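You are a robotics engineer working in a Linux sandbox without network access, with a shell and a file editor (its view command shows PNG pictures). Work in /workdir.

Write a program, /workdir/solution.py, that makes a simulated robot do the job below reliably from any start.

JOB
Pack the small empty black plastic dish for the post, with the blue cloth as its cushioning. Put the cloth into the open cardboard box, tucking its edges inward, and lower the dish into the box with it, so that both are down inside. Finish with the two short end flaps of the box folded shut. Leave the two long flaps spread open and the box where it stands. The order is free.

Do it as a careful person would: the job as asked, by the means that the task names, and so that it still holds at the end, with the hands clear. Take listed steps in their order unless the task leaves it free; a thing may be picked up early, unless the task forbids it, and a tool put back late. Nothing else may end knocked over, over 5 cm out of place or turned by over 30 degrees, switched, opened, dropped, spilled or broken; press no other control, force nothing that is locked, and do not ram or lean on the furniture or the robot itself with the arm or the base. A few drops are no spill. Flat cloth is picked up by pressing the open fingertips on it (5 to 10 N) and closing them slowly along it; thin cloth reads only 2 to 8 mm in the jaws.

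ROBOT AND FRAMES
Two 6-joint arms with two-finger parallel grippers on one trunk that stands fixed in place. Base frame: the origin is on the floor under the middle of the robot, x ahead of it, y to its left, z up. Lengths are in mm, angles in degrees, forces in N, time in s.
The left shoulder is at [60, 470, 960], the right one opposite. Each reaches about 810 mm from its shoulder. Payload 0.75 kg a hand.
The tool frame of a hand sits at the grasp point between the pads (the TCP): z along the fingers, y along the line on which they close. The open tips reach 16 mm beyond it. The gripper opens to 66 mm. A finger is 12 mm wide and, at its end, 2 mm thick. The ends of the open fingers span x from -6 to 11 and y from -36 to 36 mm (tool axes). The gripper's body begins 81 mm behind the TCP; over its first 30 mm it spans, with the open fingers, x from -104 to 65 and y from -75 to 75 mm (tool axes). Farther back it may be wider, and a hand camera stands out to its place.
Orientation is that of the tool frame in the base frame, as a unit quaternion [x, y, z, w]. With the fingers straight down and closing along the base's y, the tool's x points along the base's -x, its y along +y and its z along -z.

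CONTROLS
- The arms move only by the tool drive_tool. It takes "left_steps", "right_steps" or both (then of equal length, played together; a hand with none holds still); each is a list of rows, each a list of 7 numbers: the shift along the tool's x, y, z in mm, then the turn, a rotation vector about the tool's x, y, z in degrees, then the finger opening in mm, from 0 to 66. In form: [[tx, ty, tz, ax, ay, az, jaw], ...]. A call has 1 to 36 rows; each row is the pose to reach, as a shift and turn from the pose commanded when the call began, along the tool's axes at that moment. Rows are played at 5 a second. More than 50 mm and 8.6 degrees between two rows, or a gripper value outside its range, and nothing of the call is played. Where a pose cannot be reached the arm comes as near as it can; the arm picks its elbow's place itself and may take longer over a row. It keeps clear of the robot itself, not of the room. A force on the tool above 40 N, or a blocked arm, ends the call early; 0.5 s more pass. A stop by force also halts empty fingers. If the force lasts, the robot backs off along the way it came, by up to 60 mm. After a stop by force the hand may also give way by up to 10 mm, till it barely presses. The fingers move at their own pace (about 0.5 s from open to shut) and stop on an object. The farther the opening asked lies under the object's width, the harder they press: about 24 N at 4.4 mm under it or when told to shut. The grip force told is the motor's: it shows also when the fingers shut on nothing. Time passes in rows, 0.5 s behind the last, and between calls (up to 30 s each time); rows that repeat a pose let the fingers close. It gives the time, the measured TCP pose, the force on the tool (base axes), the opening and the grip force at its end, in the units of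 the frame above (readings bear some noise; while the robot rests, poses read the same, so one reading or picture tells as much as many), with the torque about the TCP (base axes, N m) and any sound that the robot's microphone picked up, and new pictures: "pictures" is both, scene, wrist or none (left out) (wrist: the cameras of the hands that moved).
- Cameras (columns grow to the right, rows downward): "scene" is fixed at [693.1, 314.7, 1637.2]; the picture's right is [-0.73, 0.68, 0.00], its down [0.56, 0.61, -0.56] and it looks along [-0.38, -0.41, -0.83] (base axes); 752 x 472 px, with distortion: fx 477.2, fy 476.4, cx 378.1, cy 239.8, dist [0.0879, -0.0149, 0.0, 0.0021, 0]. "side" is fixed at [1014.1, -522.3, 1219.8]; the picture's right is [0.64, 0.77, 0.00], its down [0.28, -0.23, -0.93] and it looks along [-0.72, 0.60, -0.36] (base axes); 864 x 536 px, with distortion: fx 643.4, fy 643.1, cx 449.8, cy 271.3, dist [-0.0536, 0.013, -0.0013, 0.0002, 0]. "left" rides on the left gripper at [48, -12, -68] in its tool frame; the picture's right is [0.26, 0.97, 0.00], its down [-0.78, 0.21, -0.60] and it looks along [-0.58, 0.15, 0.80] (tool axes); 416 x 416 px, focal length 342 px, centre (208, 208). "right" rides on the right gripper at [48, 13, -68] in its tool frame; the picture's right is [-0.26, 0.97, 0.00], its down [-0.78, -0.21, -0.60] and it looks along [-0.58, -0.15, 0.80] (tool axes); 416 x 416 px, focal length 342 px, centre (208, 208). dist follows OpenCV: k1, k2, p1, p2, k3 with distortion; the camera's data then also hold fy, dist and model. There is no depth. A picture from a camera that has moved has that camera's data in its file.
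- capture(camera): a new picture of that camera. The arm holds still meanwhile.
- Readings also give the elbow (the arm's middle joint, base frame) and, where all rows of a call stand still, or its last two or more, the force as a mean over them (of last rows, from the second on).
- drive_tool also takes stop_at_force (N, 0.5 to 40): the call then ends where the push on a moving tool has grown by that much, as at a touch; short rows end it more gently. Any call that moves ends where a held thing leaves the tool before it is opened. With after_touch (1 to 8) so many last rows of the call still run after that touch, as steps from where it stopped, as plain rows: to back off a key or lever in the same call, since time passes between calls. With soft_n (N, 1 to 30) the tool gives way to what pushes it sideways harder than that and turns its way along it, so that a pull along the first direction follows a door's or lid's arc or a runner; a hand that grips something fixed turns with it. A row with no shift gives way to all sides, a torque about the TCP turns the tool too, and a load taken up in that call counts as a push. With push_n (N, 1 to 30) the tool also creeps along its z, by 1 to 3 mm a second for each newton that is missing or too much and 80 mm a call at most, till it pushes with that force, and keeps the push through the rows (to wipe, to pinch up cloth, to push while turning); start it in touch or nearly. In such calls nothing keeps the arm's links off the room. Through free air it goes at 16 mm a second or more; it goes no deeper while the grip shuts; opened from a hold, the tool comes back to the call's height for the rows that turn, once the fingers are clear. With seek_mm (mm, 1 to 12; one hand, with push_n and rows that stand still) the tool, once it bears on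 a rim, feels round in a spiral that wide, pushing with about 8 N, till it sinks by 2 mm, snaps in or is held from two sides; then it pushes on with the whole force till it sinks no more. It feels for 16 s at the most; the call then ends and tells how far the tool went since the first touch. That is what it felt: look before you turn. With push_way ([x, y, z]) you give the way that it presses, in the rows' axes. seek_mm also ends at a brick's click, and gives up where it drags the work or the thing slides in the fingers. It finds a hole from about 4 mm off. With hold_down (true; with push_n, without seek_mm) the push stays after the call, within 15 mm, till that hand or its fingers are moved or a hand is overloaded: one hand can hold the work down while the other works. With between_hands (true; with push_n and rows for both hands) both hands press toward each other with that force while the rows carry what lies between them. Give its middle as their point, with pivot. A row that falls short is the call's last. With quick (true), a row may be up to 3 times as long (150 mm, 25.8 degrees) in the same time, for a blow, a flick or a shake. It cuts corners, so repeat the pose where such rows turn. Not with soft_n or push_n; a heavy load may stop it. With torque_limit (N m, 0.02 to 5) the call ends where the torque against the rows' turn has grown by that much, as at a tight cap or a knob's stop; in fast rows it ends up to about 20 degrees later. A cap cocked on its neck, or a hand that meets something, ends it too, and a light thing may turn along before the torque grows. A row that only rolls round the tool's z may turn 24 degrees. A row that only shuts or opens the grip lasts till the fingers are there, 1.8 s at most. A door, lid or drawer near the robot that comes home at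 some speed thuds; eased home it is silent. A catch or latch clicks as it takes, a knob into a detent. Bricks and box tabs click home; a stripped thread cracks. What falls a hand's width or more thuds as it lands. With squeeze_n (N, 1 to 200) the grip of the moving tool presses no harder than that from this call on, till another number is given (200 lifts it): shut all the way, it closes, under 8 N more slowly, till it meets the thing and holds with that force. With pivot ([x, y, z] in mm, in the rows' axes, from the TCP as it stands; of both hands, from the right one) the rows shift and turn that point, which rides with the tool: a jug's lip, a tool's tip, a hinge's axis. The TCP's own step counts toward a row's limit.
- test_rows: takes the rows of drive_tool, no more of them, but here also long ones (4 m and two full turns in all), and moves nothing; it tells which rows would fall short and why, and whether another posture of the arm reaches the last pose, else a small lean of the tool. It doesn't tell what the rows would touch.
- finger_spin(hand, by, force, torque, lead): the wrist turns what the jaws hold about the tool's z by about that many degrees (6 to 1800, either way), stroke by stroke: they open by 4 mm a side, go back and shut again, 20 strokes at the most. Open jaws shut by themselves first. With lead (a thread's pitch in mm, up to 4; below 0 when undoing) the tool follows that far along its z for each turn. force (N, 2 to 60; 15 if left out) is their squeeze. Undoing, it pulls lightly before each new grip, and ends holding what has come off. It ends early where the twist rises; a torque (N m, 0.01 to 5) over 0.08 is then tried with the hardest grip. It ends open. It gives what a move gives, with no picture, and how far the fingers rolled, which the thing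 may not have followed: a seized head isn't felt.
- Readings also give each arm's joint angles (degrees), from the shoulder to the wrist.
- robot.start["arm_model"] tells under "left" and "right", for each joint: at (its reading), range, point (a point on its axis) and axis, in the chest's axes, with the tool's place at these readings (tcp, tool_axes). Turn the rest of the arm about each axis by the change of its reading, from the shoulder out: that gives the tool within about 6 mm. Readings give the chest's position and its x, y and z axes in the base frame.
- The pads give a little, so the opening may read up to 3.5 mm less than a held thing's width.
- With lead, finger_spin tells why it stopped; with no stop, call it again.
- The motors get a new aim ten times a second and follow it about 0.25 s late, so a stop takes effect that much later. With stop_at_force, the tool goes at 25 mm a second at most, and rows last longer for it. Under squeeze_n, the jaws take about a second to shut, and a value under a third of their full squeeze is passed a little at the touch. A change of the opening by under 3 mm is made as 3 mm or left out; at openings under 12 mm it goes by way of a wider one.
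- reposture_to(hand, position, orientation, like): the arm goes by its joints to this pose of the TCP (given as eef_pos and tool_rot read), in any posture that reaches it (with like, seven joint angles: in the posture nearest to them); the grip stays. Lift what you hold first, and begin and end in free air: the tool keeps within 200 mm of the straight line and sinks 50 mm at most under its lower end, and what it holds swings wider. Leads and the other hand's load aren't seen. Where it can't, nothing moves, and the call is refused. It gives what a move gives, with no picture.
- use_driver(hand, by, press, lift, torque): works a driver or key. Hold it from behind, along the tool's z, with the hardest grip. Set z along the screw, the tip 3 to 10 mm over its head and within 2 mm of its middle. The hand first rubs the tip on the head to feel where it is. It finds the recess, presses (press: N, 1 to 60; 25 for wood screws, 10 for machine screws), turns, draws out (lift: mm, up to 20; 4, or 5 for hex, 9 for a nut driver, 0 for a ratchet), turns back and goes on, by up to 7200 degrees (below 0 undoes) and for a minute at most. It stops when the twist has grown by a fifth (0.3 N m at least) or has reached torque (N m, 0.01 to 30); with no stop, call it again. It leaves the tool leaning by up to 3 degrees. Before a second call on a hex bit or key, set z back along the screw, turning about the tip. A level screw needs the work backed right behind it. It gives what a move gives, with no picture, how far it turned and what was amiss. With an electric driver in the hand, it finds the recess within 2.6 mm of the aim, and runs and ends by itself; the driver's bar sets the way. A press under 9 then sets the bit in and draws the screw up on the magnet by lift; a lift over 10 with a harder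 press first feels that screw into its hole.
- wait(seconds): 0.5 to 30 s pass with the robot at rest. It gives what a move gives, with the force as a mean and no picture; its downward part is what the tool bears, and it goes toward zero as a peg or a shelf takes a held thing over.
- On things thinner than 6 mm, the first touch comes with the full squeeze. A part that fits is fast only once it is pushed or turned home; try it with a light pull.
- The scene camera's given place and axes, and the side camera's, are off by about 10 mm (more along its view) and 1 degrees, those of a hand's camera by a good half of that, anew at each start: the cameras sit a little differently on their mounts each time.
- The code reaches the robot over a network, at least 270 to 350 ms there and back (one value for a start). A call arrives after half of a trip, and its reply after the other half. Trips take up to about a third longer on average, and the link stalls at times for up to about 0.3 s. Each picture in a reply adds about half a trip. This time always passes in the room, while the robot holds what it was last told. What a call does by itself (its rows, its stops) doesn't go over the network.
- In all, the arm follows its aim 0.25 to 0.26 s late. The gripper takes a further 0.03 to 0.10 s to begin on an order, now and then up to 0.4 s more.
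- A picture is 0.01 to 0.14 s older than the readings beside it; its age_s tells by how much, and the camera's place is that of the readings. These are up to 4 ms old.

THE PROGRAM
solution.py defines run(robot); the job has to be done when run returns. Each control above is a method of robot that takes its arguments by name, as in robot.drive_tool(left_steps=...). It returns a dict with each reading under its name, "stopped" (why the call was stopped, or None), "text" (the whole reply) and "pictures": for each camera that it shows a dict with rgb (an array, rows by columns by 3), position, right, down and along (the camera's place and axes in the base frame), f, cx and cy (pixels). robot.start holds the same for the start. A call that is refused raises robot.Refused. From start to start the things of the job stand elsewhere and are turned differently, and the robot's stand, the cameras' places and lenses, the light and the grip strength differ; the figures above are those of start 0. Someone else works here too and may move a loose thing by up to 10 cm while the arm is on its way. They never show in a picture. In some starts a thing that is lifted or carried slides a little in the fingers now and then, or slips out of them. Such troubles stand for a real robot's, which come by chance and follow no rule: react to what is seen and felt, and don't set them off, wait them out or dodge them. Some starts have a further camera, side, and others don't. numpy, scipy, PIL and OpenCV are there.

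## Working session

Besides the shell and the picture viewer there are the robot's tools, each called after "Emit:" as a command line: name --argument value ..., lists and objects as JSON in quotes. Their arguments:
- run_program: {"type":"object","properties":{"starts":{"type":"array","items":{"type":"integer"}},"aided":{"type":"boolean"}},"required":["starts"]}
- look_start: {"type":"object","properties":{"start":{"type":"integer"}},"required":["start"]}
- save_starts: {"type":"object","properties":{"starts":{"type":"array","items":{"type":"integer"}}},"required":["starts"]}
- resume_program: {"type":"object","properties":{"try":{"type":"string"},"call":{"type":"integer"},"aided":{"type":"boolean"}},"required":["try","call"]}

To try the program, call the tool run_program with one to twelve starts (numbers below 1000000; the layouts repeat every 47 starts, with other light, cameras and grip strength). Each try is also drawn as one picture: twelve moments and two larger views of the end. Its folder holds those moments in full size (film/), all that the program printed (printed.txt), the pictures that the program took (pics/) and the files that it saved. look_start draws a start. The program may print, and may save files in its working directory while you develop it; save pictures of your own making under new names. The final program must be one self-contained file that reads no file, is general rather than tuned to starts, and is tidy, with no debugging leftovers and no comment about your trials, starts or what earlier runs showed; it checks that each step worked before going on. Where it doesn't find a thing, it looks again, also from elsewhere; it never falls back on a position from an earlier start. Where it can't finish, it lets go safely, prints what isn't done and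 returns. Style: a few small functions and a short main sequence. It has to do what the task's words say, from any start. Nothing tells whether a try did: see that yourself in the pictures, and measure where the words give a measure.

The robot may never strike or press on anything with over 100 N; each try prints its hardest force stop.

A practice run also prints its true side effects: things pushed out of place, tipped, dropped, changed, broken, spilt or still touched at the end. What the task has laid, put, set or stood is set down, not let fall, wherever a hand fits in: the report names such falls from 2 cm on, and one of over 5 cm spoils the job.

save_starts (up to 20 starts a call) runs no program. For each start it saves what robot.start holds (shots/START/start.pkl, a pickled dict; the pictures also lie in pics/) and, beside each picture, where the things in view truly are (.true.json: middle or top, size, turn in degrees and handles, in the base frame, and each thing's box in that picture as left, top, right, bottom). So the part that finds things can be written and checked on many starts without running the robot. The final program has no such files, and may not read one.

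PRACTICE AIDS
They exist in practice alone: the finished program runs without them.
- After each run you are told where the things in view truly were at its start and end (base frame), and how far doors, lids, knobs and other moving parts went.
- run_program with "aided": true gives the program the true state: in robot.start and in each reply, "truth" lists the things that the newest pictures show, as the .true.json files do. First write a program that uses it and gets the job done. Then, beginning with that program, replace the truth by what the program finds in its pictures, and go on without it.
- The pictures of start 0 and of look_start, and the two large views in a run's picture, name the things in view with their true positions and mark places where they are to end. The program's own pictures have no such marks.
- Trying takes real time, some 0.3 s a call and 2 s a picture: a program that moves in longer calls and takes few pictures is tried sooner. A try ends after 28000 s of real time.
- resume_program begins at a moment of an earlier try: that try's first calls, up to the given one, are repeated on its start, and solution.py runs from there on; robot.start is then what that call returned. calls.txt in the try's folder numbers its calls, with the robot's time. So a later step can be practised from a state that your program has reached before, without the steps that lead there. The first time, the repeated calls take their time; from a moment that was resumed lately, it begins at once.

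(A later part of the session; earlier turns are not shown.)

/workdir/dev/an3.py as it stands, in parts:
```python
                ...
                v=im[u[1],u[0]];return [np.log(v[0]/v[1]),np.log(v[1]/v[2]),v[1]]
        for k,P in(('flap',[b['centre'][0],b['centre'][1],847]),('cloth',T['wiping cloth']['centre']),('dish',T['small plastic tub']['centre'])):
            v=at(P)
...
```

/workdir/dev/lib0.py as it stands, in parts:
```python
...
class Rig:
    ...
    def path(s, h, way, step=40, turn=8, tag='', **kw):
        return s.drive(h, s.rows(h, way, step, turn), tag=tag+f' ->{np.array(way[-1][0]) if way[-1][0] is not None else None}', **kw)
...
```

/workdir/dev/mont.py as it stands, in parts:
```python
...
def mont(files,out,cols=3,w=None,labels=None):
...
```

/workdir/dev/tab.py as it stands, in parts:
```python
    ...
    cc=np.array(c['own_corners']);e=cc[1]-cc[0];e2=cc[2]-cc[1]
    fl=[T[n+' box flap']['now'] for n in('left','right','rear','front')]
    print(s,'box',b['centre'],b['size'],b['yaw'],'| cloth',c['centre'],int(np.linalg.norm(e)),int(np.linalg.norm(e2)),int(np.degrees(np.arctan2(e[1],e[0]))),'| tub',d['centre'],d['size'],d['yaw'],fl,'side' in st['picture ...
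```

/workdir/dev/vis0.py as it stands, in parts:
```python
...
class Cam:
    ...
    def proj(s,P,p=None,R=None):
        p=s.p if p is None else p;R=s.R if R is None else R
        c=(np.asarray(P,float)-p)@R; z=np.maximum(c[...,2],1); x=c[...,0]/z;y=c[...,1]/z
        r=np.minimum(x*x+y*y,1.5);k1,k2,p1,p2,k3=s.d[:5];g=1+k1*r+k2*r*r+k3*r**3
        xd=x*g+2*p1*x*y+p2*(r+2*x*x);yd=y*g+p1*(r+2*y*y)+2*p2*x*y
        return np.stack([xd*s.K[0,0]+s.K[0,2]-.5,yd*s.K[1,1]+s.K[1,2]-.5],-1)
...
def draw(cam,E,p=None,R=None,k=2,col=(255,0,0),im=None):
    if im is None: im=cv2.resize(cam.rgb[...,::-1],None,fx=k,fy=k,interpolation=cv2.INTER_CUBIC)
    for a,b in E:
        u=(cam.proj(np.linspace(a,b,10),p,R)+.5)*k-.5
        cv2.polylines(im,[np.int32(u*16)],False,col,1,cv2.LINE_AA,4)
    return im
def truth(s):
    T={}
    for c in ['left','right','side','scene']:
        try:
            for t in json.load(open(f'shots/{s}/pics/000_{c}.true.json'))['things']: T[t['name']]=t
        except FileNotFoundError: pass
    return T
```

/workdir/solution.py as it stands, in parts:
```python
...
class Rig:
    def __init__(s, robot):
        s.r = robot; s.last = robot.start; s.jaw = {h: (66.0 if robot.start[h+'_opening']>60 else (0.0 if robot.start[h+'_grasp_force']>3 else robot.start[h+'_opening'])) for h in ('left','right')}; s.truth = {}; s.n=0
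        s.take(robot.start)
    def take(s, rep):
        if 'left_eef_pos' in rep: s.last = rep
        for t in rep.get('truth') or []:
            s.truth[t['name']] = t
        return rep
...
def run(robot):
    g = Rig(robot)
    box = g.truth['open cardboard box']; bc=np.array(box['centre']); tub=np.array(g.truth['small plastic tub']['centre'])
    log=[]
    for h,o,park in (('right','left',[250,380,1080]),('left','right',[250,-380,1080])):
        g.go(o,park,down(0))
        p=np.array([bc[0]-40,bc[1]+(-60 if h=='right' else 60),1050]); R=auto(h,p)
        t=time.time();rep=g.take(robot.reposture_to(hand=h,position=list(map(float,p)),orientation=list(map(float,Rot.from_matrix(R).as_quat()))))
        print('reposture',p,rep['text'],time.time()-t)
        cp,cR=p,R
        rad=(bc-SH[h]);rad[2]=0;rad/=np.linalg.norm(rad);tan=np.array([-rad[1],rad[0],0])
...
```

View /workdir/dev/m1.png

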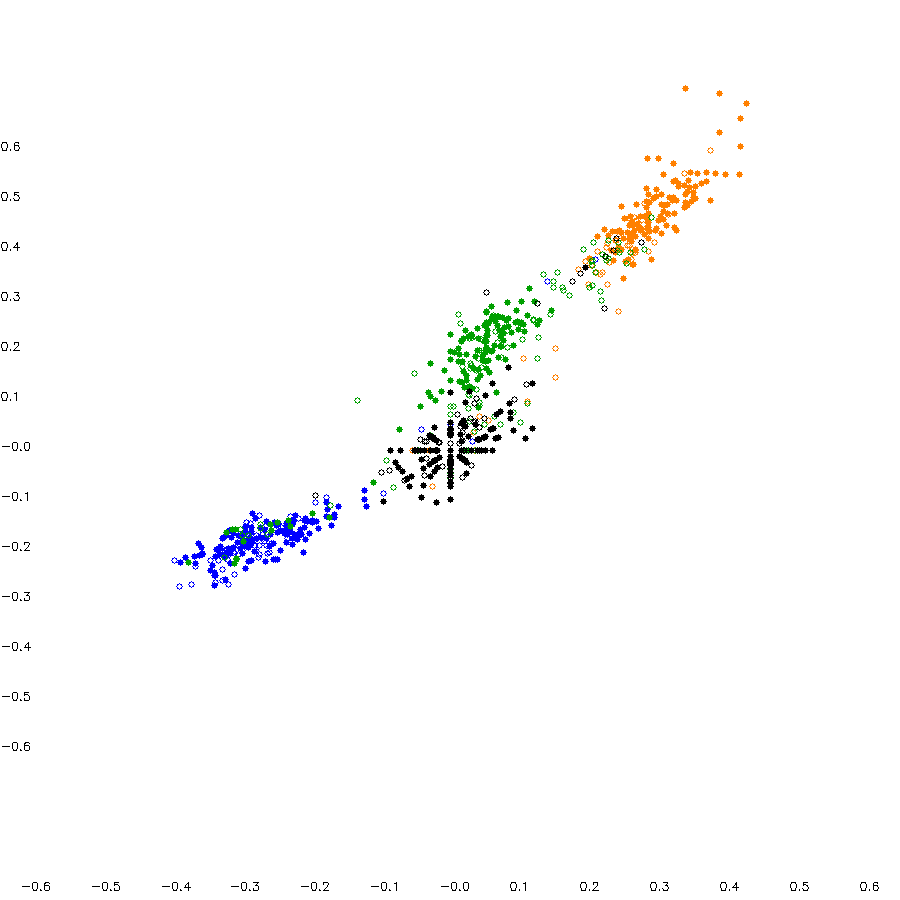

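```bash
cd /workdir; cat > dev/an4.py <<'E'
import sys;sys.path.insert(0,'dev')
from vis0 import *;from mont import mont
from scipy.optimize import least_squares
from scipy.ndimage import map_coordinates
# geometry parameters: short flap len, width, pivot z, long flap len, width, pivot z, pivots a,b
G0=np.array([55,54,86,55,103,89,101,55.])
def model(g):
    F=[];E=[]
    ls,ws,zs,ll,wl,zl,a,b=g
    for sx in(1,-1):
        t=np.radians(30);tip=np.array([a+ls*np.sin(t),zs+ls*np.cos(t)])
        q=[(sx*a,-ws,zs),(sx*tip[0],-ws,tip[1]),(sx*tip[0],ws,tip[1]),(sx*a,ws,zs)];F.append(q)
        E+=[(q[i],q[(i+1)%4]) for i in range(4)]
        t=np.radians(80);tip=np.array([b+ll*np.sin(t),zl+ll*np.cos(t)])
        q=[(-wl,sx*b,zl),(-wl,sx*tip[0],tip[1]),(wl,sx*tip[0],tip[1]),(wl,sx*b,zl)];F.append(q)
        E+=[(q[i],q[(i+1)%4]) for i in range(4)]
    q=[(101,55,6),(-101,55,6),(-101,-55,6),(101,-55,6)]
    for i in range(4):
        u,v=q[i],q[(i+1)%4];F.append([u,v,(v[0],v[1],87),(u[0],u[1],87)])
    E+=[(p,(p[0],p[1],86)) for p in q]
    return np.array(F,float),np.array(E,float)
def visible(P,eye,F):
    o=F[:,0];u=F[:,1]-o;v=F[:,3]-o;n=np.cross(u,v);d=eye-P;L=np.linalg.norm(d,axis=1,keepdims=True);d=d/L
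    t=np.einsum('pfk,fk->pf',o[None]-P[:,None],n)/(d@n.T+1e-9)
    X=P[:,None]+t[...,None]*d[:,None]-o[None]
    a=np.einsum('pfk,fk->pf',X,u)/(u*u).sum(1);b=np.einsum('pfk,fk->pf',X,v)/(v*v).sum(1)
    return ~((t>4)&(t<L)&(a>-.01)&(a<1.01)&(b>-.01)&(b<1.01)).any(1)
def samples(E):
    I=[];A=[]
    for i,(a,b) in enumerate(model(G0)[1]):
        n=int(np.linalg.norm(b-a)/4);I+=[i]*n;A+=list(np.linspace(.06,.94,n))
    I=np.array(I);A=np.array(A)[:,None];return E[I,0]*(1-A)+E[I,1]*A,(E[I,1]-E[I,0])/np.linalg.norm(E[I,1]-E[I,0],axis=1)[:,None]
def campose(c,x,B):
    R=Rot.from_rotvec(x[3:6],degrees=True).as_matrix()@c.R; p=c.p+x[:3]
    return B[0].T@(p-B[1]),B[0].T@R
def fit(c,B,g,x=None):
    F,E=model(g);P,T=samples(E);x=np.zeros(6) if x is None else x
    im=np.log(cv2.GaussianBlur(c.rgb.astype(np.float32),(0,0),1)+10)
    ch=[im.mean(2),2.5*(im[...,0]-im[...,1]),2.5*(im[...,1]-im[...,2])]
    dark=cv2.dilate(np.uint8((c.rgb.max(2)<90)&(np.abs(im[...,0]-im[...,2])<.25)),np.ones((7,7)))
    for r in(24,16,10,6,4,3):
        p,R=campose(c,x,B);u=c.proj(P,p,R);t=c.proj(P+T,p,R)-u;t/=np.linalg.norm(t,axis=1)[:,None];n=t[:,::-1]*[1,-1]
        ok=visible(P,p,F)&(u>2).all(1)&(u<413).all(1)&((P-p)@R[:,2]>30)
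        s=np.arange(-r-1,r+1.1,.5);U=u[ok,None]+s[None,:,None]*n[ok,None]
        V=np.array([map_coordinates(k,[U[...,1],U[...,0]],order=1,mode='nearest') for k in ch])
        Gd=np.linalg.norm(V[:,:,4:]-V[:,:,:-4],axis=0);ss=s[2:-2]
        dk=map_coordinates(dark,[U[...,1],U[...,0]],order=0,mode='nearest')[:,2:-2]>0
        Gd[dk]=0
        k=(Gd*np.exp(-.5*(ss/r)**2)).argmax(1);gm=Gd[np.arange(len(k)),k];good=(gm>.05)&~dk[:,len(ss)//2]
        Q=(u[ok]+ss[k,None]*n[ok])[good];N=n[ok][good];idx=np.nonzero(ok)[0][good]
        f=lambda x:np.r_[((c.proj(P[idx],*campose(c,x,B))-Q)*N).sum(1),x[:3]/30,x[3:]/10]
        o=least_squares(f,x,loss='cauchy',f_scale=max(r/4,.8));x=o.x
    return x,(idx,Q,N),o.fun[:-6]
V=[]
for s in (4,7):
    log=pickle.load(open(f'runs/006_start{s}/log.pkl','rb'));b=truth(s)['open cardboard box']
    B=(Rot.from_euler('z',b['yaw'],degrees=True).as_matrix(),np.array([*b['centre'][:2],761]))
    for l in log:
        if l['rep'].get('pictures'): V.append(dict(c=Cam(l['rep']['pictures'][l['h']]),B=B,l=l,x=None,s=s))
g=G0.copy()
for it in range(3):
    for v in V: v['x'],v['m'],v['r']=fit(v['c'],v['B'],g,v['x'])
    use=[v for v in V if np.mean(np.abs(v['r'])<1.5)>.6]
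    from scipy.sparse import lil_matrix
    def f(y):
        P,_=samples(model(y[:8])[1])
        return np.concatenate([((v['c'].proj(P[v['m'][0]],*campose(v['c'],y[8+6*i:14+6*i],v['B']))-v['m'][1])*v['m'][2]).sum(1) for i,v in enumerate(use)]+[(y[:8]-G0)/2])
    n=[len(v['m'][0]) for v in use];S=lil_matrix((sum(n)+8,8+6*len(use)));S[:,:8]=1
    for i in range(len(use)):S[sum(n[:i]):sum(n[:i+1]),8+6*i:14+6*i]=1
    o=least_squares(f,np.r_[g,np.concatenate([v['x'] for v in use])],jac_sparsity=S,loss='cauchy',max_nfev=15);g=o.x[:8];print(len(use),g)
ims=[]
for v in V:
    v['x'],v['m'],v['r']=fit(v['c'],v['B'],g,v['x'])
    c,x,l=v['c'],v['x'],v['l'];h=l['h'];Rt=Rot.from_quat(l['rep'][h+'_tool_rot']).as_matrix();pt=np.array(l['rep'][h+'_eef_pos'])
    dR=Rot.from_rotvec(x[3:],degrees=True).as_matrix()
    true=c.p+x[:3]+dR@(pt-c.p)
    print(v['s'],h,pt,'q',np.array(l['rep'][h+'_joint angles'])[[4,5,6]],'tcp err',true-pt,'tool',Rt.T@(true-pt),'rot',x[3:],'tool',Rt.T@x[3:],len(v['r']),'%.2f'%np.mean(np.abs(v['r'])<1.5))
    ims.append(draw(c,model(g)[1],*campose(c,x,v['B']),k=1))
mont(ims[::3],'dev/m1.png',5,380)
E
time python3 dev/an4.py
```

```text
56 [ 54.7  53.9  86.   54.8 103.   89.1 101.2  55. ]
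56 [ 54.5  53.8  86.   54.8 103.1  89.1 101.2  55.1]
56 [ 54.4  53.7  86.   54.7 103.1  89.1 101.3  55.1]
4 right [ 337.  -144.9 1036.9] q [ 0.  92.4  0. ] tcp err [0.2 6.3 3.1] tool [-4.9  3.9 -3.3] rot [ 0.4  2.6 -2.3] tool [-2.3  1.4  2.2] 318 0.98
4 right [ 322.2 -160.6  966. ] q [ 0.  78.1  0. ] tcp err [-1.4  6.8  3.5] tool [-4.1  5.5 -3.7] rot [ 0.1  2.2 -2.7] tool [-1.8  1.3  2.6] 319 0.99
4 right [ 343.  -135.8  934. ] q [ 0.  74.3  0. ] tcp err [-2.1  5.9  2.9] tool [-3.1  5.5 -3. ] rot [ 0.2  1.9 -2.8] tool [-1.6  1.1  2.8] 264 0.97
4 right [383.  -88.8 932.2] q [ 0.  81.2  0. ] tcp err [-3.2  5.2  2.3] tool [-1.8  5.8 -2.4] rot [ 0.4  1.5 -2.7] tool [-1.4  0.7  2.6] 189 0.97
4 right [411.  -56.6 990.1] q [ 0.  91.4  0. ] tcp err [0.3 5.4 3.2] tool [-4.5  3.3 -2.9] rot [ 0.4  2.8 -2. ] tool [-2.2  1.5  2.2] 174 0.98
4 right [ 367.2 -107.   980.9] q [-0.2 87.8 59.5] tcp err [6.4 2.  1.7] tool [-6.   3.  -1.9] rot [ 1.   1.5 -2.4] tool [-0.8  1.7  2.3] 214 1.00
4 right [ 366.  -108.1  980.9] q [ -0.1  88.  -59.5] tcp err [-7.4  0.3  1.9] tool [-2.7  6.9 -1.7] rot [ 0.1  2.1 -2.4] tool [-2.  -0.9  2.3] 150 0.98
4 right [ 309.7 -175.   988. ] q [ 0.  80.4 -0.3] tcp err [1.3 7.7 4.2] tool [-6.6  3.9 -4.4] rot [ 0.   2.8 -2.5] tool [-2.3  1.8  2.5] 340 0.92
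4 right [ 308.9 -175.9  989.6] q [ 0.3 55.9 -0.4] tcp err [-1.7  5.2  4.9] tool [-4.3  4.7 -3.8] rot [ 0.5  2.6 -2.5] tool [-1.5  1.3  3.1] 285 1.00
4 right [ 345.2 -133.9 1052.3] q [ 0.3 68.1 -0.5] tcp err [-0.5  4.1  4.5] tool [-4.1  3.  -3.4] rot [ 0.9  3.  -1.8] tool [-2.1  1.3  2.7] 232 1.00
4 right [ 346.6 -131.1  949.7] q [ 0.3 48.6 -0.5] tcp err [-3.4  4.   4.3] tool [-2.3  5.2 -3.7] rot [ 0.6  2.  -2.6] tool [-0.9  0.8  3.1] 212 0.95
4 right [ 347.  -131.3  946.8] q [-0.1 48.1 90.1] tcp err [-2.9 -9.7  4.1] tool [-4.1 -7.4 -7. ] rot [ 3.  -0.5 -1.4] tool [-2.6  1.   1.8] 142 0.87
4 right [ 346.7 -132.3  945.4] q [ -0.2  48.2 -89.6] tcp err [-9.8 -4.6 -0.9] tool [-4.5  9.6 -2.4] rot [ 0.1  1.7 -3.1] tool [-1.  -0.3  3.4] 186 0.98
4 right [ 345.  -133.2  943.1] q [-0.2 75.4 -0.5] tcp err [-2.3  6.   2.4] tool [-3.1  5.6 -2.5] rot [ 0.2  1.8 -2.7] tool [-1.6  1.   2.6] 271 0.94
4 left [ 344.4  -17.  1040.3] q [ 0.  84.7 -0.2] tcp err [-1.  -7.8 -0.2] tool [-5.9 -4.8  1.9] rot [-0.6 -0.8 -0.7] tool [-0.2 -0.9  0.7] 284 1.00
4 left [333.9   2.  973.6] q [ 0.  93.1  0. ] tcp err [-0.6 -6.3 -2. ] tool [-5.1 -3.7  2.1] rot [-0.8 -0.6 -0.7] tool [-0.1 -1.   0.7] 290 0.98
4 left [354.  -32.1 936.5] q [ 0.1 80.7 -0.1] tcp err [-2.  -7.6 -0.3] tool [-5.4 -5.6  1.2] rot [-0.4 -0.8 -0.6] tool [-0.4 -0.8  0.6] 199 0.98
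4 left [384.4 -82.6 933.5] q [ 0.  62.9 -0.2] tcp err [-2.2 -8.3  0.5] tool [-5.7 -6.1  2.1] rot [-0.3 -1.  -0.5] tool [-0.4 -0.8  0.8] 124 1.00
4 left [ 404.7 -118.6  957.9] q [ 0.3 48.6 -0.3] tcp err [-0.3 -6.2  3.2] tool [-6.1 -3.4  0.8] rot [-0.9 -0.5 -1.3] tool [ 0.9 -1.1  1. ] 48 1.00
4 left [371.8 -58.6 963.2] q [  0.2  70.8 -59.8] tcp err [-2.3 -6.5  0.2] tool [-6.7  1.   1.4] rot [-0.4 -0.1 -0.9] tool [-0.1 -0.6  0.8] 169 1.00
4 left [371.4 -59.2 968.1] q [ 0.  70.8 59.3] tcp err [ 0.7 -4.9  0.8] tool [-0.7 -4.9  0.9] rot [-0.3 -0.9 -0.8] tool [ 0.5 -0.6  0.9] 200 0.99
4 left [327.7  17.5 974.4] q [ 0.2 96.1  0.3] tcp err [-1.6 -6.4 -3.7] tool [-4.8 -4.7  3.5] rot [-0.9 -0.8 -0.4] tool [-0.3 -1.2  0.4] 300 1.00
4 left [326.6  18.7 976.5] q [ 0. 64.  0.] tcp err [ 0.5 -7.7 -0.5] tool [-6.5 -3.5  2.5] rot [-0.5 -0.6 -0.9] tool [ 0.1 -0.7  1. ] 304 0.99
4 left [ 354.9  -30.7 1050.4] q [-0.1 78.6  0.1] tcp err [-2.4 -8.9 -0.3] tool [-5.8 -6.6  2.6] rot [-0.2 -1.1 -0.4] tool [-0.6 -0.7  0.7] 226 1.00
4 left [355.  -31.9 946.7] q [ 0.  63.   0.1] tcp err [-0.6 -8.   0.7] tool [-6.5 -4.6  1.5] rot [-0.6 -0.8 -0.7] tool [-0.1 -0.9  0.8] 208 1.00
4 left [355.2 -31.7 942.4] q [ -0.1  62.8 -89.9] tcp err [-3.5 -5.4 -0.7] tool [-5.8  2.5  1.6] rot [-0.3 -0.3 -0.8] tool [-0.4 -0.1  0.8] 208 0.99
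4 left [354.8 -31.7 941.9] q [ 0.  63.1 89.9] tcp err [-0.  -3.9 -0.4] tool [ 2.  -3.1  1.5] rot [-0.1 -1.3 -0.9] tool [ 0.8 -0.7  1.2] 169 0.95
4 left [355.6 -30.7 942. ] q [ 0.2 81.6  0.1] tcp err [-1.7 -7.5 -1.3] tool [-5.3 -5.3  2.2] rot [-0.5 -0.8 -0.5] tool [-0.4 -0.8  0.5] 204 0.98
7 right [ 342.9  -98.  1033.4] q [ 0.  96.7  0.1] tcp err [ 8.3  1.9 -2.8] tool [-6.7 -5.4  2.6] rot [-1.2 -1.5 -1. ] tool [1.9 0.  1.1] 294 0.98
7 right [ 329.3 -115.   961.9] q [ 0.  81.2  0.2] tcp err [ 7.6  1.5 -4.2] tool [-6.  -5.1  4. ] rot [-1.2 -1.6 -0.3] tool [ 2.  -0.   0.4] 343 0.99
7 right [350.2 -87.2 935.6] q [ 0.  78.8  0.1] tcp err [ 6.1  1.2 -4.8] tool [-4.8 -4.1  4.7] rot [-1.  -1.8 -0.3] tool [ 2.  -0.3  0.4] 247 1.00
7 right [387.3 -38.6 932.6] q [ 0.  88.6  0.1] tcp err [ 5.1  1.  -5. ] tool [-4.  -3.5  4.9] rot [-0.8 -2.  -0.7] tool [ 2.  -0.6  0.8] 199 0.98
7 right [412.3  -5.1 966.2] q [ 0.  81.   0.1] tcp err [ 7.2  4.6 -4.1] tool [-7.  -2.9  5.6] rot [-1.4 -1.  -1. ] tool [1.8 0.5 0.6] 157 0.97
7 right [372.7 -56.  974.5] q [-0.1 94.7 59.6] tcp err [ 6.7 -1.7 -5.3] tool [-7.  -0.7  5.2] rot [-1.7 -2.5 -0.8] tool [ 1.3 -2.6  1. ] 184 0.98
7 right [371.4 -58.1 974.9] q [  0.   94.8 -59.5] tcp err [ 3.1  3.2 -5.6] tool [-2.  -4.4  5.4] rot [-1.1 -1.2 -1.1] tool [0.6 1.4 1.2] 217 0.97
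7 right [ 317.7 -128.6  981.7] q [ 0.1 82.7 -0.6] tcp err [ 8.   1.4 -4.5] tool [-6.1 -5.6  4.3] rot [-1.2 -1.5 -0.3] tool [1.9 0.  0.4] 381 0.98
7 right [ 317.5 -130.3  984.9] q [-0.3 57.   0.2] tcp err [ 8.   3.9 -3.6] tool [-6.5 -3.9  5.9] rot [-1.  -1.1  0.1] tool [ 1.3  0.1 -0.5] 315 0.97
7 right [ 351.   -85.1 1052.8] q [-0.1 70.8  0.1] tcp err [ 9.6  3.6 -3.2] tool [-7.2 -5.4  5.9] rot [-1.  -0.7 -0.6] tool [1.3 0.3 0.2] 224 0.97
7 right [351.8 -84.7 950.5] q [-0.1 51.8  0.1] tcp err [ 5.9  4.2 -2.5] tool [-5.7 -2.1  4.7] rot [-0.6 -1.3  0.2] tool [ 1.3 -0.3 -0.6] 233 0.99
7 right [352.3 -83.7 946.4] q [ 0.  51.  89.3] tcp err [ -3.7 -11.2 -12.6] tool [ -3.6 -14.7   8.1] rot [ 0.1 -5.7  2.6] tool [-3.5 -3.4 -4. ] 155 0.81
7 right [352.1 -84.6 944.3] q [  0.   50.9 -89.6] tcp err [-3.6  0.7 -2.9] tool [-3.2  2.5  2.2] rot [-0.7 -1.3 -0.5] tool [ 0.2  1.5 -0. ] 162 0.89
7 right [350.9 -84.7 943.2] q [-0.2 80.1 -0.2] tcp err [ 6.2  1.4 -5.2] tool [-4.9 -4.1  5.1] rot [-0.9 -1.9 -0.2] tool [ 2.  -0.4  0.2] 248 1.00
7 left [ 346.5   30.3 1042.2] q [ 0.  95.8  0.1] tcp err [0.6 9.9 9.3] tool [  7.   6. -10.] rot [0.8 2.6 0.4] tool [ 1.7  2.1 -0.6] 288 1.00
7 left [333.3  50.2 958.2] q [ 0.1 88.3  0.1] tcp err [ 1.1  7.6 11.9] tool [  6.3   5.1 -11.6] rot [0.9 2.5 1. ] tool [ 1.6  2.1 -1. ] 295 1.00
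7 left [354.5  19.  933.2] q [ 0.1 88.5  0.1] tcp err [ 1.3  8.9 11.4] tool [  7.    5.9 -11.3] rot [0.8 2.6 0.8] tool [ 1.8  2.1 -0.8] 215 0.99
7 left [386.  -28.6 932.1] q [-0.2 75.1  0.2] tcp err [-0.1 11.   8.3] tool [  7.1   6.  -10.2] rot [0.9 2.5 0.7] tool [ 1.5  2.1 -1. ] 135 0.95
7 left [409.8 -67.  965.7] q [-0.3 64.7  0. ] tcp err [-1.5 11.9  4.9] tool [ 7.4  5.2 -9.2] rot [0.5 1.9 0.7] tool [ 0.9  1.5 -1.3] 107 1.00
7 left [375.1 -10.6 971. ] q [  0.2  83.4 -59.7] tcp err [ 1.5 10.2 10.3] tool [  8.8  -1.5 -11.5] rot [1.5 2.9 0.9] tool [ 3.2  0.2 -1.2] 190 0.97
7 left [373.   -9.2 971.6] q [ 0.1 83.2 59.6] tcp err [1.  9.7 9.4] tool [ -2.4   8.1 -10.6] rot [0.6 2.3 0.3] tool [-0.7  2.2 -0.6] 181 0.99
7 left [325.3  63.9 979.5] q [ 0.3 89.   0.4] tcp err [ 0.3  7.9 11.1] tool [  6.9   4.5 -10.9] rot [0.9 2.4 1. ] tool [ 1.5  2.1 -1. ] 313 0.98
7 left [323.6  64.8 982. ] q [-0.1 60.4  0.2] tcp err [-0.7 10.2  7.9] tool [  6.2   5.  -10.2] rot [1.  2.6 1. ] tool [ 1.2  2.2 -1.4] 318 0.92
7 left [ 356.    17.  1051.5] q [ 0.  76.8 -0.1] tcp err [-0.6 11.1  5.4] tool [ 7.3  5.6 -8.3] rot [0.6 2.4 0.5] tool [ 1.5  1.8 -1. ] 261 1.00
7 left [355.   15.3 947.2] q [ 0.  57.3  0.2] tcp err [ 0.9 11.   8.4] tool [  5.5   6.8 -10.8] rot [0.8 2.7 0.9] tool [ 1.5  2.1 -1.4] 192 0.98
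7 left [354.6  16.4 943.8] q [ -0.1  57.2 -90. ] tcp err [ 3.5 12.9  8.3] tool [  9.9  -5.7 -10.8] rot [1.4 3.3 1. ] tool [ 2.9 -1.6 -1.6] 189 0.97
7 left [355.1  16.7 943.1] q [ 0.1 57.3 89.5] tcp err [ 2.6 11.2  8.5] tool [ -8.3   4.8 -10.6] rot [0.5 2.7 0.9] tool [-1.9  1.6 -1.5] 152 0.95
7 left [355.9  17.3 942.3] q [ 0.1 90.6  0.4] tcp err [ 1.8  9.  10.8] tool [  6.6   6.5 -10.7] rot [0.7 2.6 0.9] tool [ 1.8  2.  -0.9] 217 1.00
real	0m17.619s
user	0m17.851s
sys	0m0.374s
```

View /workdir/dev/m1.png

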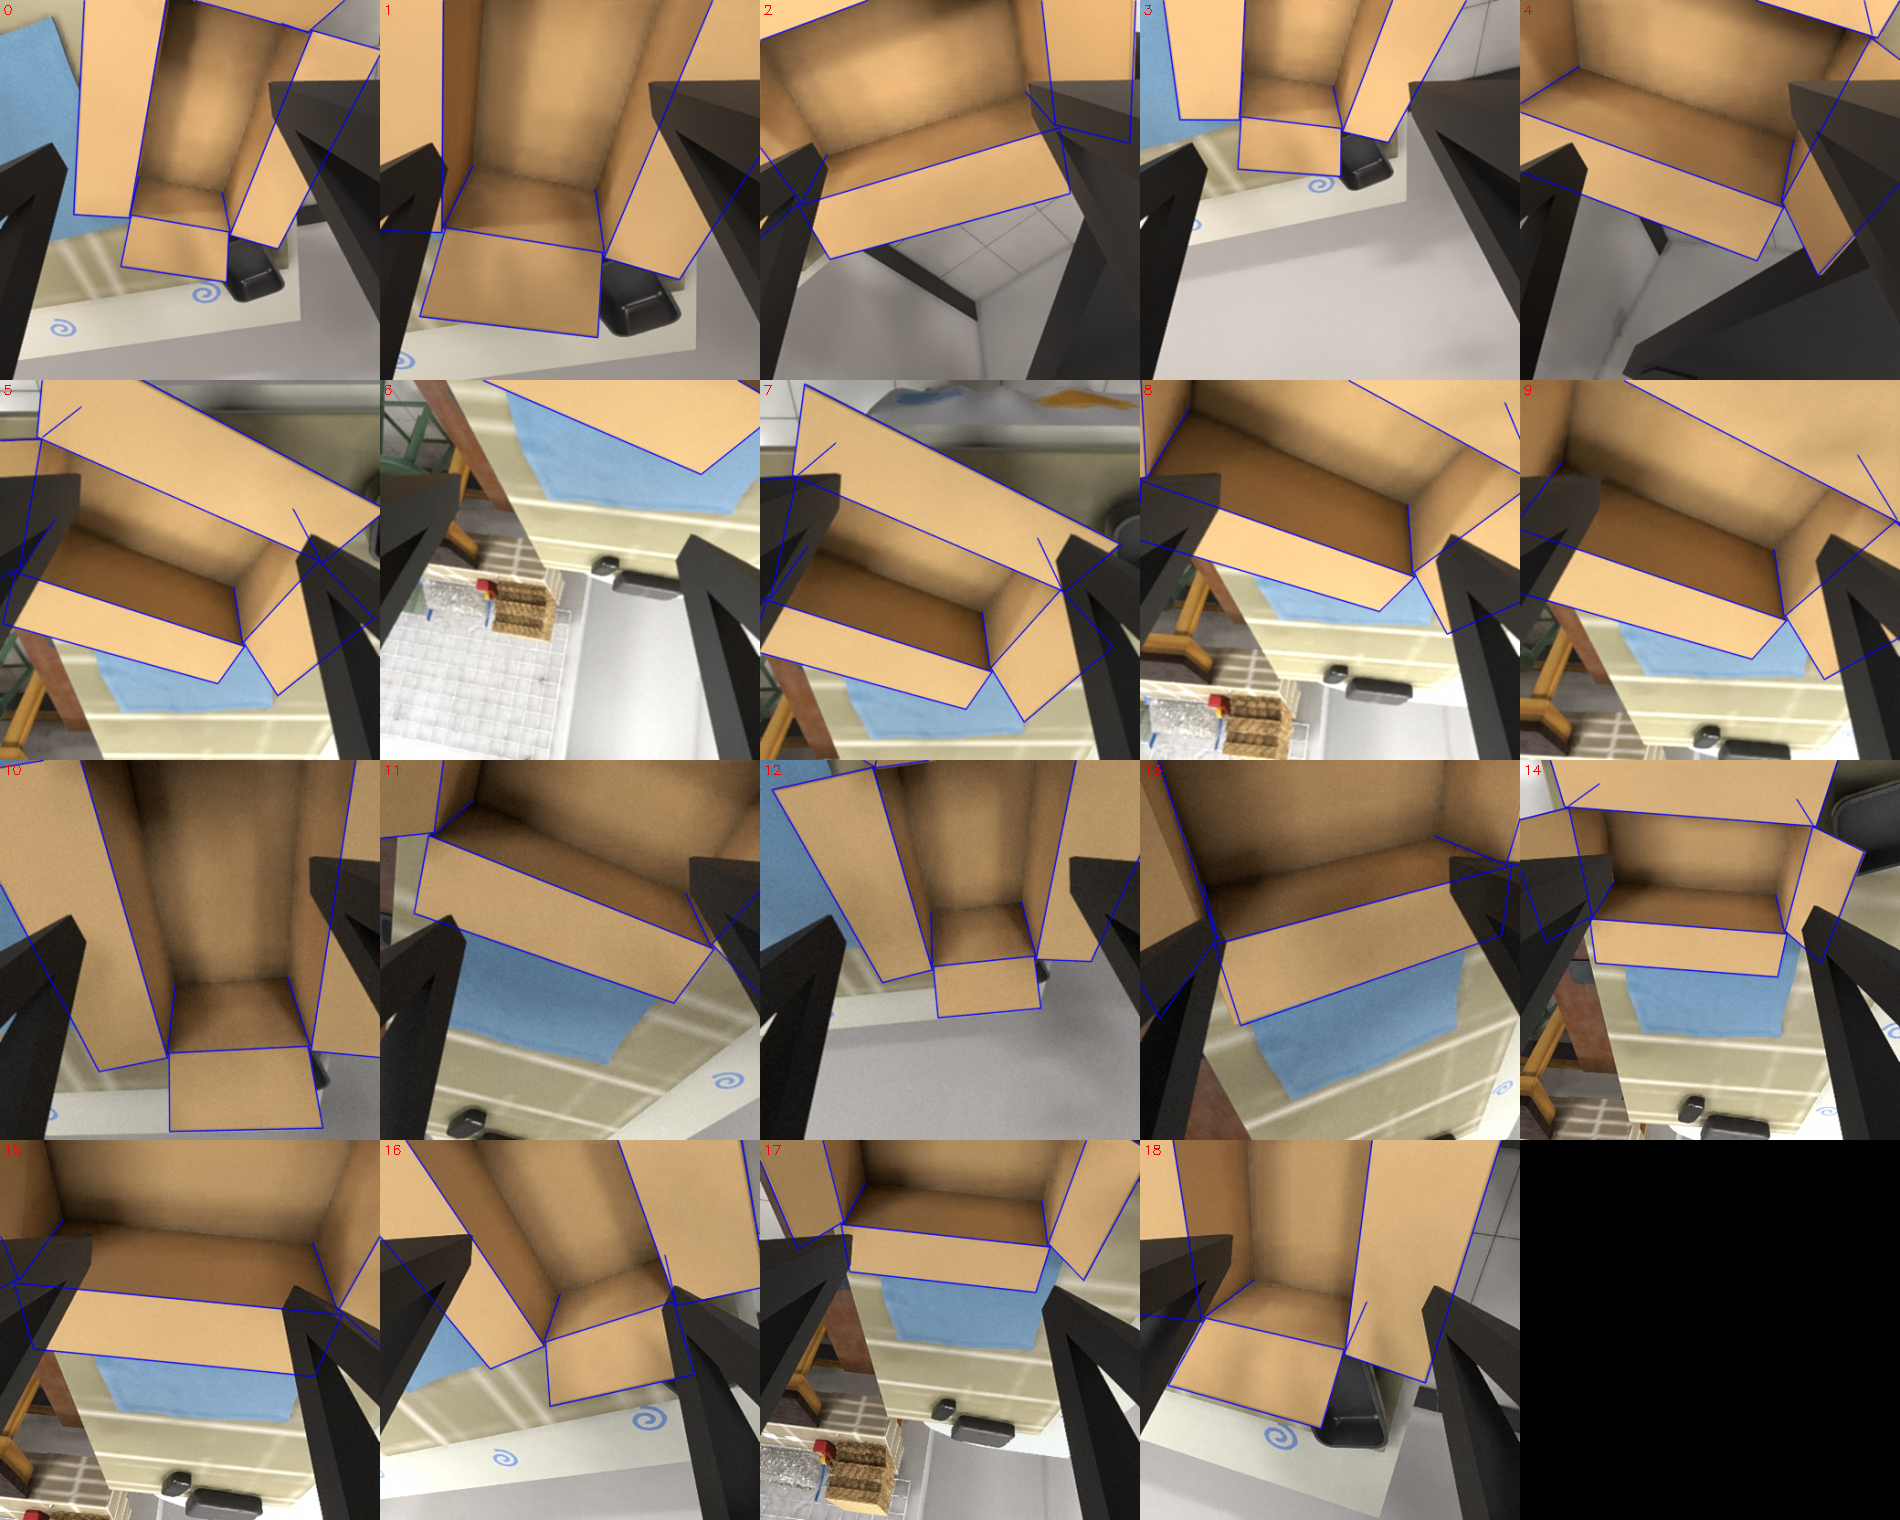

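```bash
cd /workdir; cat > dev/lib1.py <<'E'
import numpy as np, cv2, time, pickle
from scipy.spatial.transform import Rotation as Rot
np.set_printoptions(precision=1, suppress=True, linewidth=200)
UP=np.array([0,0,1.])
def turn(axis, deg): return Rot.from_rotvec(np.asarray(axis, float) * deg, degrees=True).as_matrix()
def unit(v): v=np.asarray(v,float); return v/np.linalg.norm(v)
def down(yaw): return turn(UP, yaw) @ np.diag([-1.0, 1.0, -1.0])
def rotvec(R): return Rot.from_matrix(R).as_rotvec(degrees=True)
L1,L2,L3=305.9,300.0,199.7
class Arm:
    def __init__(s, rig, side):
        s.rig=rig; s.side=side; s.shoulder=np.array([60.,470 if side=='left' else -470,960])
        s.jaw=66.0 if rig.last[side+'_opening']>60 else (0.0 if rig.last[side+'_grasp_force']>3 else rig.last[side+'_opening'])
        s.cmd=s.read(); s.aim=s.cmd; s.lag=np.array([0.,0.])
    def read(s):
        r=s.rig.last; return np.array(r[s.side+'_eef_pos'],float), Rot.from_quat(r[s.side+'_tool_rot']).as_matrix()
    def force(s): return np.array(s.rig.last[s.side+'_force'])
    def posture(s,p,R):
        d=p-L3*R[:,2]-s.shoulder; r=np.hypot(d[0],d[1]); D=np.hypot(r,d[2]); out=np.array([d[0],d[1],0])/r
        e1=np.arctan2(d[2],r)+np.arccos(np.clip((L1**2+D**2-L2**2)/(2*L1*D),-1,1))
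        elbow=s.shoulder+L1*(out*np.cos(e1)+UP*np.sin(e1)); e2=np.arctan2(d[2]-L1*np.sin(e1),r-L1*np.cos(e1))
        return np.degrees([-e1,e1-e2]),elbow,np.cross(UP,out),D
    def lifted(s,p,R,lag):
        _,elbow,axis,_=s.posture(p,R)
        A,B=turn(axis,-lag[0]),turn(axis,-lag[1])
        return s.shoulder+A@(elbow+B@(p-elbow)-s.shoulder),A@B@R
    def leaned(s,p,lean,roll=0):
        d=np.array(p[:2])-s.shoulder[:2]
        return turn(UP,np.degrees(np.arctan2(d[1],d[0])))@turn([0,1,0],-lean)@down(0)@turn(UP,roll)
    def auto(s,p,roll=0,lo=0,D=575):
        for a in range(lo,90):
            if s.posture(np.array(p,float),s.leaned(p,a,roll))[3]<D: break
        return s.leaned(p,a,roll)
    def sync(s,p=None,R=None):
        if p is None: p,R=s.read()
        p=np.array(p,float)
        s.rig.take(s.rig.robot.reposture_to(hand=s.side,position=p.tolist(),orientation=Rot.from_matrix(R).as_quat().tolist()))
        s.cmd=(p,R); s.aim=s.read(); s.lag=s.posture(*s.aim)[0]-s.posture(p,R)[0]
        s.lag=np.clip([s.lag[0]+s.lag[1]/2-.15,.3],0,3)
        s.log('sync')
    def log(s,tag,rep=None):
        p,R=s.read()
        print(f"{tag} {s.side} t={s.rig.last['t']} aim={s.aim[0]} err={p-s.aim[0]} rot={rotvec(R@s.aim[1].T)} lag={s.lag} F={s.force()} open={s.rig.last[s.side+'_opening']} grip={s.rig.last[s.side+'_grasp_force']} stop={s.rig.last['stopped']} real={time.time()-s.rig.t0:.0f}")
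    def path(s,way,step=35,tag='',**kw):
        poses=[];(p,R),j=s.aim,s.jaw;q=s.posture(p,R)[0];last=s.cmd
        for p1,R1,j1 in way:
            p1=p if p1 is None else np.array(p1,float);R1=R if R1 is None else R1;j1=j if j1 is None else j1
            w=rotvec(R.T@R1);n=int(max(1,np.ceil(np.linalg.norm(p1-p)/step),np.ceil(np.linalg.norm(w)/7)))
            for a in np.arange(1,n+1)/n:
                pi,Ri=p+a*(p1-p),R@turn(w,a);qi=s.posture(pi,Ri)[0];dq=qi-q;q=qi
                reach=np.hypot(*(pi-s.shoulder)[:2])
                s.lag=np.clip(s.lag-6*dq,[.25,-.2],[.0049*reach,.9])
                c=s.lifted(pi,Ri,s.lag)
                v=rotvec(last[1].T@c[1]);m=int(max(1,np.ceil(np.linalg.norm(c[0]-last[0])/49),np.ceil(np.linalg.norm(v)/8.5)))
                poses+=[(last[0]+b*(c[0]-last[0]),last[1]@turn(v,b),j+a*(j1-j)) for b in np.arange(1,m+1)/m];last=c
            p,R,j=p1,R1,j1
        s.aim=(p,R);s.jaw=j
        while poses:
            part,poses=poses[:36],poses[36:];p0,R0=s.cmd
            rows=[np.r_[R0.T@(p-p0),rotvec(R0.T@R),j].tolist() for p,R,j in part]
            rep=s.rig.take(s.rig.robot.drive_tool(**{s.side+'_steps':rows},**kw));s.cmd=part[-1][:2]
        s.log(tag);return rep
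    def go(s,p=None,R=None,jaw=None,**kw): return s.path([(p,R,jaw)],**kw)
class Rig:
    def __init__(s, robot):
        s.robot=robot;s.truth={};s.t0=time.time();s.take(robot.start);s.left=Arm(s,'left');s.right=Arm(s,'right')
    def take(s, rep):
        if 'left_eef_pos' in rep: s.last = rep
        for t in rep.get('truth') or []: s.truth[t['name']] = t
        return rep
    def cap(s, cam): return s.take(s.robot.capture(camera=cam))['pictures'][cam]
    def tell(s):
        T=s.truth;b=T['open cardboard box'];d=T['small plastic tub']
        print('   box',b['centre'],b['yaw'],b['tilt'],'flaps',[T[n+' box flap']['now'] for n in('left','right','front','rear')],'tub',d['centre'],d['yaw'],d['tilt'],d['foot_top_z'],'cloth',T['wiping cloth']['centre'],T['wiping cloth']['top_z'])
E
cat > dev/e3.py <<'E'
def run(robot):
    g = Rig(robot); a=g.right
    g.left.sync([250,380,1080],down(0))
    for name in ('right box flap','left box flap'):
        f=g.truth[name];piv=np.array(f['pivot']);bc=np.array(g.truth['open cardboard box']['centre']);u=unit((bc-piv)*[1,1,0])
        yaw=(np.degrees(np.arctan2(u[1],u[0]))+90)%180-90
        R=down(yaw)
        at=lambda U,W: piv+u*U+UP*(W+16)
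        a.sync(at(-50,100),a.auto(at(-50,100)))
        if name.startswith('left'): R=turn(np.cross(UP,unit((piv-a.shoulder)*[1,1,0])),-20)@R
        at=lambda U,W: piv+u*U+UP*W-16*R[:,2]
        a.go(at(-55,80),R,0);a.go(at(-55,35),pictures='scene');g.tell()
        a.go(at(-12,35),step=10,pictures='scene');g.tell()
        a.go(at(15,35),step=10,pictures='scene');g.tell()
        a.go(at(28,25),step=10,pictures='scene');g.tell()
        for W in (5,-5,-12,-20,-28):
            a.go(at(35,W),step=6,pictures='scene');g.tell()
            a.go(at(35,50),step=15,pictures='scene');g.tell()
        g.take(robot.wait(seconds=10));g.cap('scene');g.tell()
        a.go(at(35,100))
E
cat dev/lib1.py dev/e3.py > solution.py
```

```text
(no output)
```

Emit:
run_program --starts '[4]' --aided true

```text
start 4: the program ran to its end; ended at 97 s after 39 calls; force stops 0; side effects: box was pushed out of place; picture: runs/007_start4/film.png
truly, at the start (base frame, mm): wiping cloth middle [573.0, -250.0, 764.0], its own corners [[558.0, -59.0, 764.0], [388.0, -256.0, 765.0], [585.0, -430.0, 764.0], [755.0, -234.0, 765.0]], 100% lying open; box top [386.0, -85.0, 767.0], turned -161.0 degrees; small plastic tub middle [542.0, 96.0, 780.0], turned -29.0 degrees; left box flap middle [495.0, -47.0, 870.0], turned to -30.0 degrees (shut 90.0, open -12.0); right box flap middle [277.0, -123.0, 870.0], turned to -30.0 degrees (shut 90.0, open -12.0); front box flap middle [359.0, -8.0, 854.0], turned to -80.0 degrees (shut 90.0, open -12.0); rear box flap middle [413.0, -162.0, 854.0], turned to -80.0 degrees (shut 90.0, open -12.0); open cardboard box middle [386.0, -85.0, 804.0], turned -161.0 degrees
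truly, at the end (base frame, mm): wiping cloth middle [575.0, -250.0, 764.0], its own corners [[585.0, -82.0, 764.0], [391.0, -250.0, 765.0], [582.0, -430.0, 764.0], [757.0, -238.0, 765.0]], 100% lying open; small plastic tub middle [551.0, 109.0, 780.0], turned -18.0 degrees; left box flap middle [596.0, -14.0, 870.0], turned to -30.1 degrees (shut 90.0, open -12.0); right box flap middle [367.0, -95.0, 850.0], turned to -80.0 degrees (shut 90.0, open -12.0); rear box flap middle [515.0, -130.0, 854.0], turned to -80.0 degrees (shut 90.0, open -12.0); front box flap middle [460.0, 25.0, 854.0], turned to -80.0 degrees (shut 90.0, open -12.0); open cardboard box middle [487.0, -53.0, 804.0], turned -160.0 degrees
truly, parts that move: left box flap turns from 90 (shut) to -12 (open) degrees: -30 at the start, -30.1 to -30 on the way, -30.1 at the end; right box flap turns from 90 (shut) to -12 (open) degrees: -30 at the start, -80 to -25.8 on the way, -80 at the end; front box flap turns from 90 (shut) to -12 (open) degrees: -80 at the start, -80 to -80 on the way, -80 at the end; rear box flap turns from 90 (shut) to -12 (open) degrees: -80 at the start, -80 to -80 on the way, -80 at the end
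 912. ] err=[  2.9 -16.7  -0.6] rot=[  8.9 -23.7  10.6] lag=[0.7 0.9] F=[-11.9 -11.9  -2.9] open=0.0 grip=25.8 stop=None real=118
   box [484.0, -52.0, 804.0] -160.0 0 flaps [-30.0, -80.0, -80.0, -80.0] tub [550.0, 107.0, 780.0] -20.0 0 [761.0, 799.0] cloth [575.0, -250.0, 764.0] 784.0
 right t=70.1 aim=[541.9 -33.4 850. ] err=[28.2 -4.4  0.2] rot=[  7.8 -23.2  10.5] lag=[ 0.2 -0.2] F=[-18.6 -15.1   3.3] open=0.0 grip=25.6 stop=None real=122
   box [484.0, -52.0, 804.0] -160.0 0 flaps [-30.0, -80.0, -80.0, -80.0] tub [550.0, 107.0, 780.0] -20.0 0 [761.0, 799.0] cloth [575.0, -250.0, 764.0] 784.0
 right t=72.3 aim=[541.9 -33.4 912. ] err=[  3.2 -16.6   0.2] rot=[  8.7 -23.8  10.5] lag=[0.6 0.9] F=[-12.7 -13.2  -2.9] open=0.0 grip=26.2 stop=None real=125
   box [484.0, -52.0, 804.0] -160.0 0 flaps [-30.0, -80.0, -80.0, -80.0] tub [550.0, 107.0, 780.0] -20.0 0 [761.0, 799.0] cloth [575.0, -250.0, 764.0] 784.0
 right t=75.7 aim=[541.9 -33.4 842. ] err=[31.5 -3.3  1.2] rot=[  7.8 -22.9  10.5] lag=[ 0.2 -0.2] F=[-18.7 -15.4   2.8] open=0.0 grip=25.8 stop=None real=131
   box [486.0, -51.0, 804.0] -160.0 0 flaps [-30.0, -80.0, -80.0, -80.0] tub [550.0, 108.0, 780.0] -19.0 0 [761.0, 799.0] cloth [575.0, -250.0, 764.0] 784.0
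 right t=77.9 aim=[541.9 -33.4 912. ] err=[  3.2 -18.3  -2.8] rot=[  8.7 -23.6  10.4] lag=[0.7 0.9] F=[ -9.7 -10.3  -4.4] open=0.0 grip=25.2 stop=None real=136
   box [486.0, -52.0, 804.0] -160.0 0 flaps [-30.1, -80.0, -80.0, -80.0] tub [550.0, 108.0, 780.0] -19.0 0 [761.0, 799.0] cloth [575.0, -250.0, 764.0] 785.0
 right t=81.5 aim=[541.9 -33.4 834. ] err=[34.5 -1.6  5.6] rot=[  8.  -23.1  10.7] lag=[ 0.2 -0.2] F=[-18.4 -15.2   6.3] open=0.0 grip=25.5 stop=None real=142
   box [489.0, -50.0, 804.0] -160.0 0 flaps [-30.1, -80.0, -80.0, -80.0] tub [551.0, 109.0, 780.0] -18.0 0 [761.0, 799.0] cloth [575.0, -250.0, 764.0] 784.0
 right t=84.0 aim=[541.9 -33.4 912. ] err=[  3.2 -17.1  -2.9] rot=[  8.5 -23.6  10.4] lag=[0.6 0.9] F=[-11.1 -11.7  -3.1] open=0.0 grip=25.1 stop=None real=148
   box [487.0, -53.0, 804.0] -160.0 0 flaps [-30.1, -80.0, -80.0, -80.0] tub [551.0, 109.0, 780.0] -18.0 0 [761.0, 799.0] cloth [575.0, -250.0, 764.0] 786.0
   box [487.0, -53.0, 804.0] -160.0 0 flaps [-30.1, -80.0, -80.0, -80.0] tub [551.0, 109.0, 780.0] -18.0 0 [761.0, 799.0] cloth [575.0, -250.0, 764.0] 786.0
 right t=96.7 aim=[541.9 -33.4 962. ] err=[-11.3 -23.  -20.3] rot=[  7.9 -22.9  10.5] lag=[0.2 0.9] F=[16.2 14.2 -2.6] open=0.0 grip=25.8 stop=None real=160
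```

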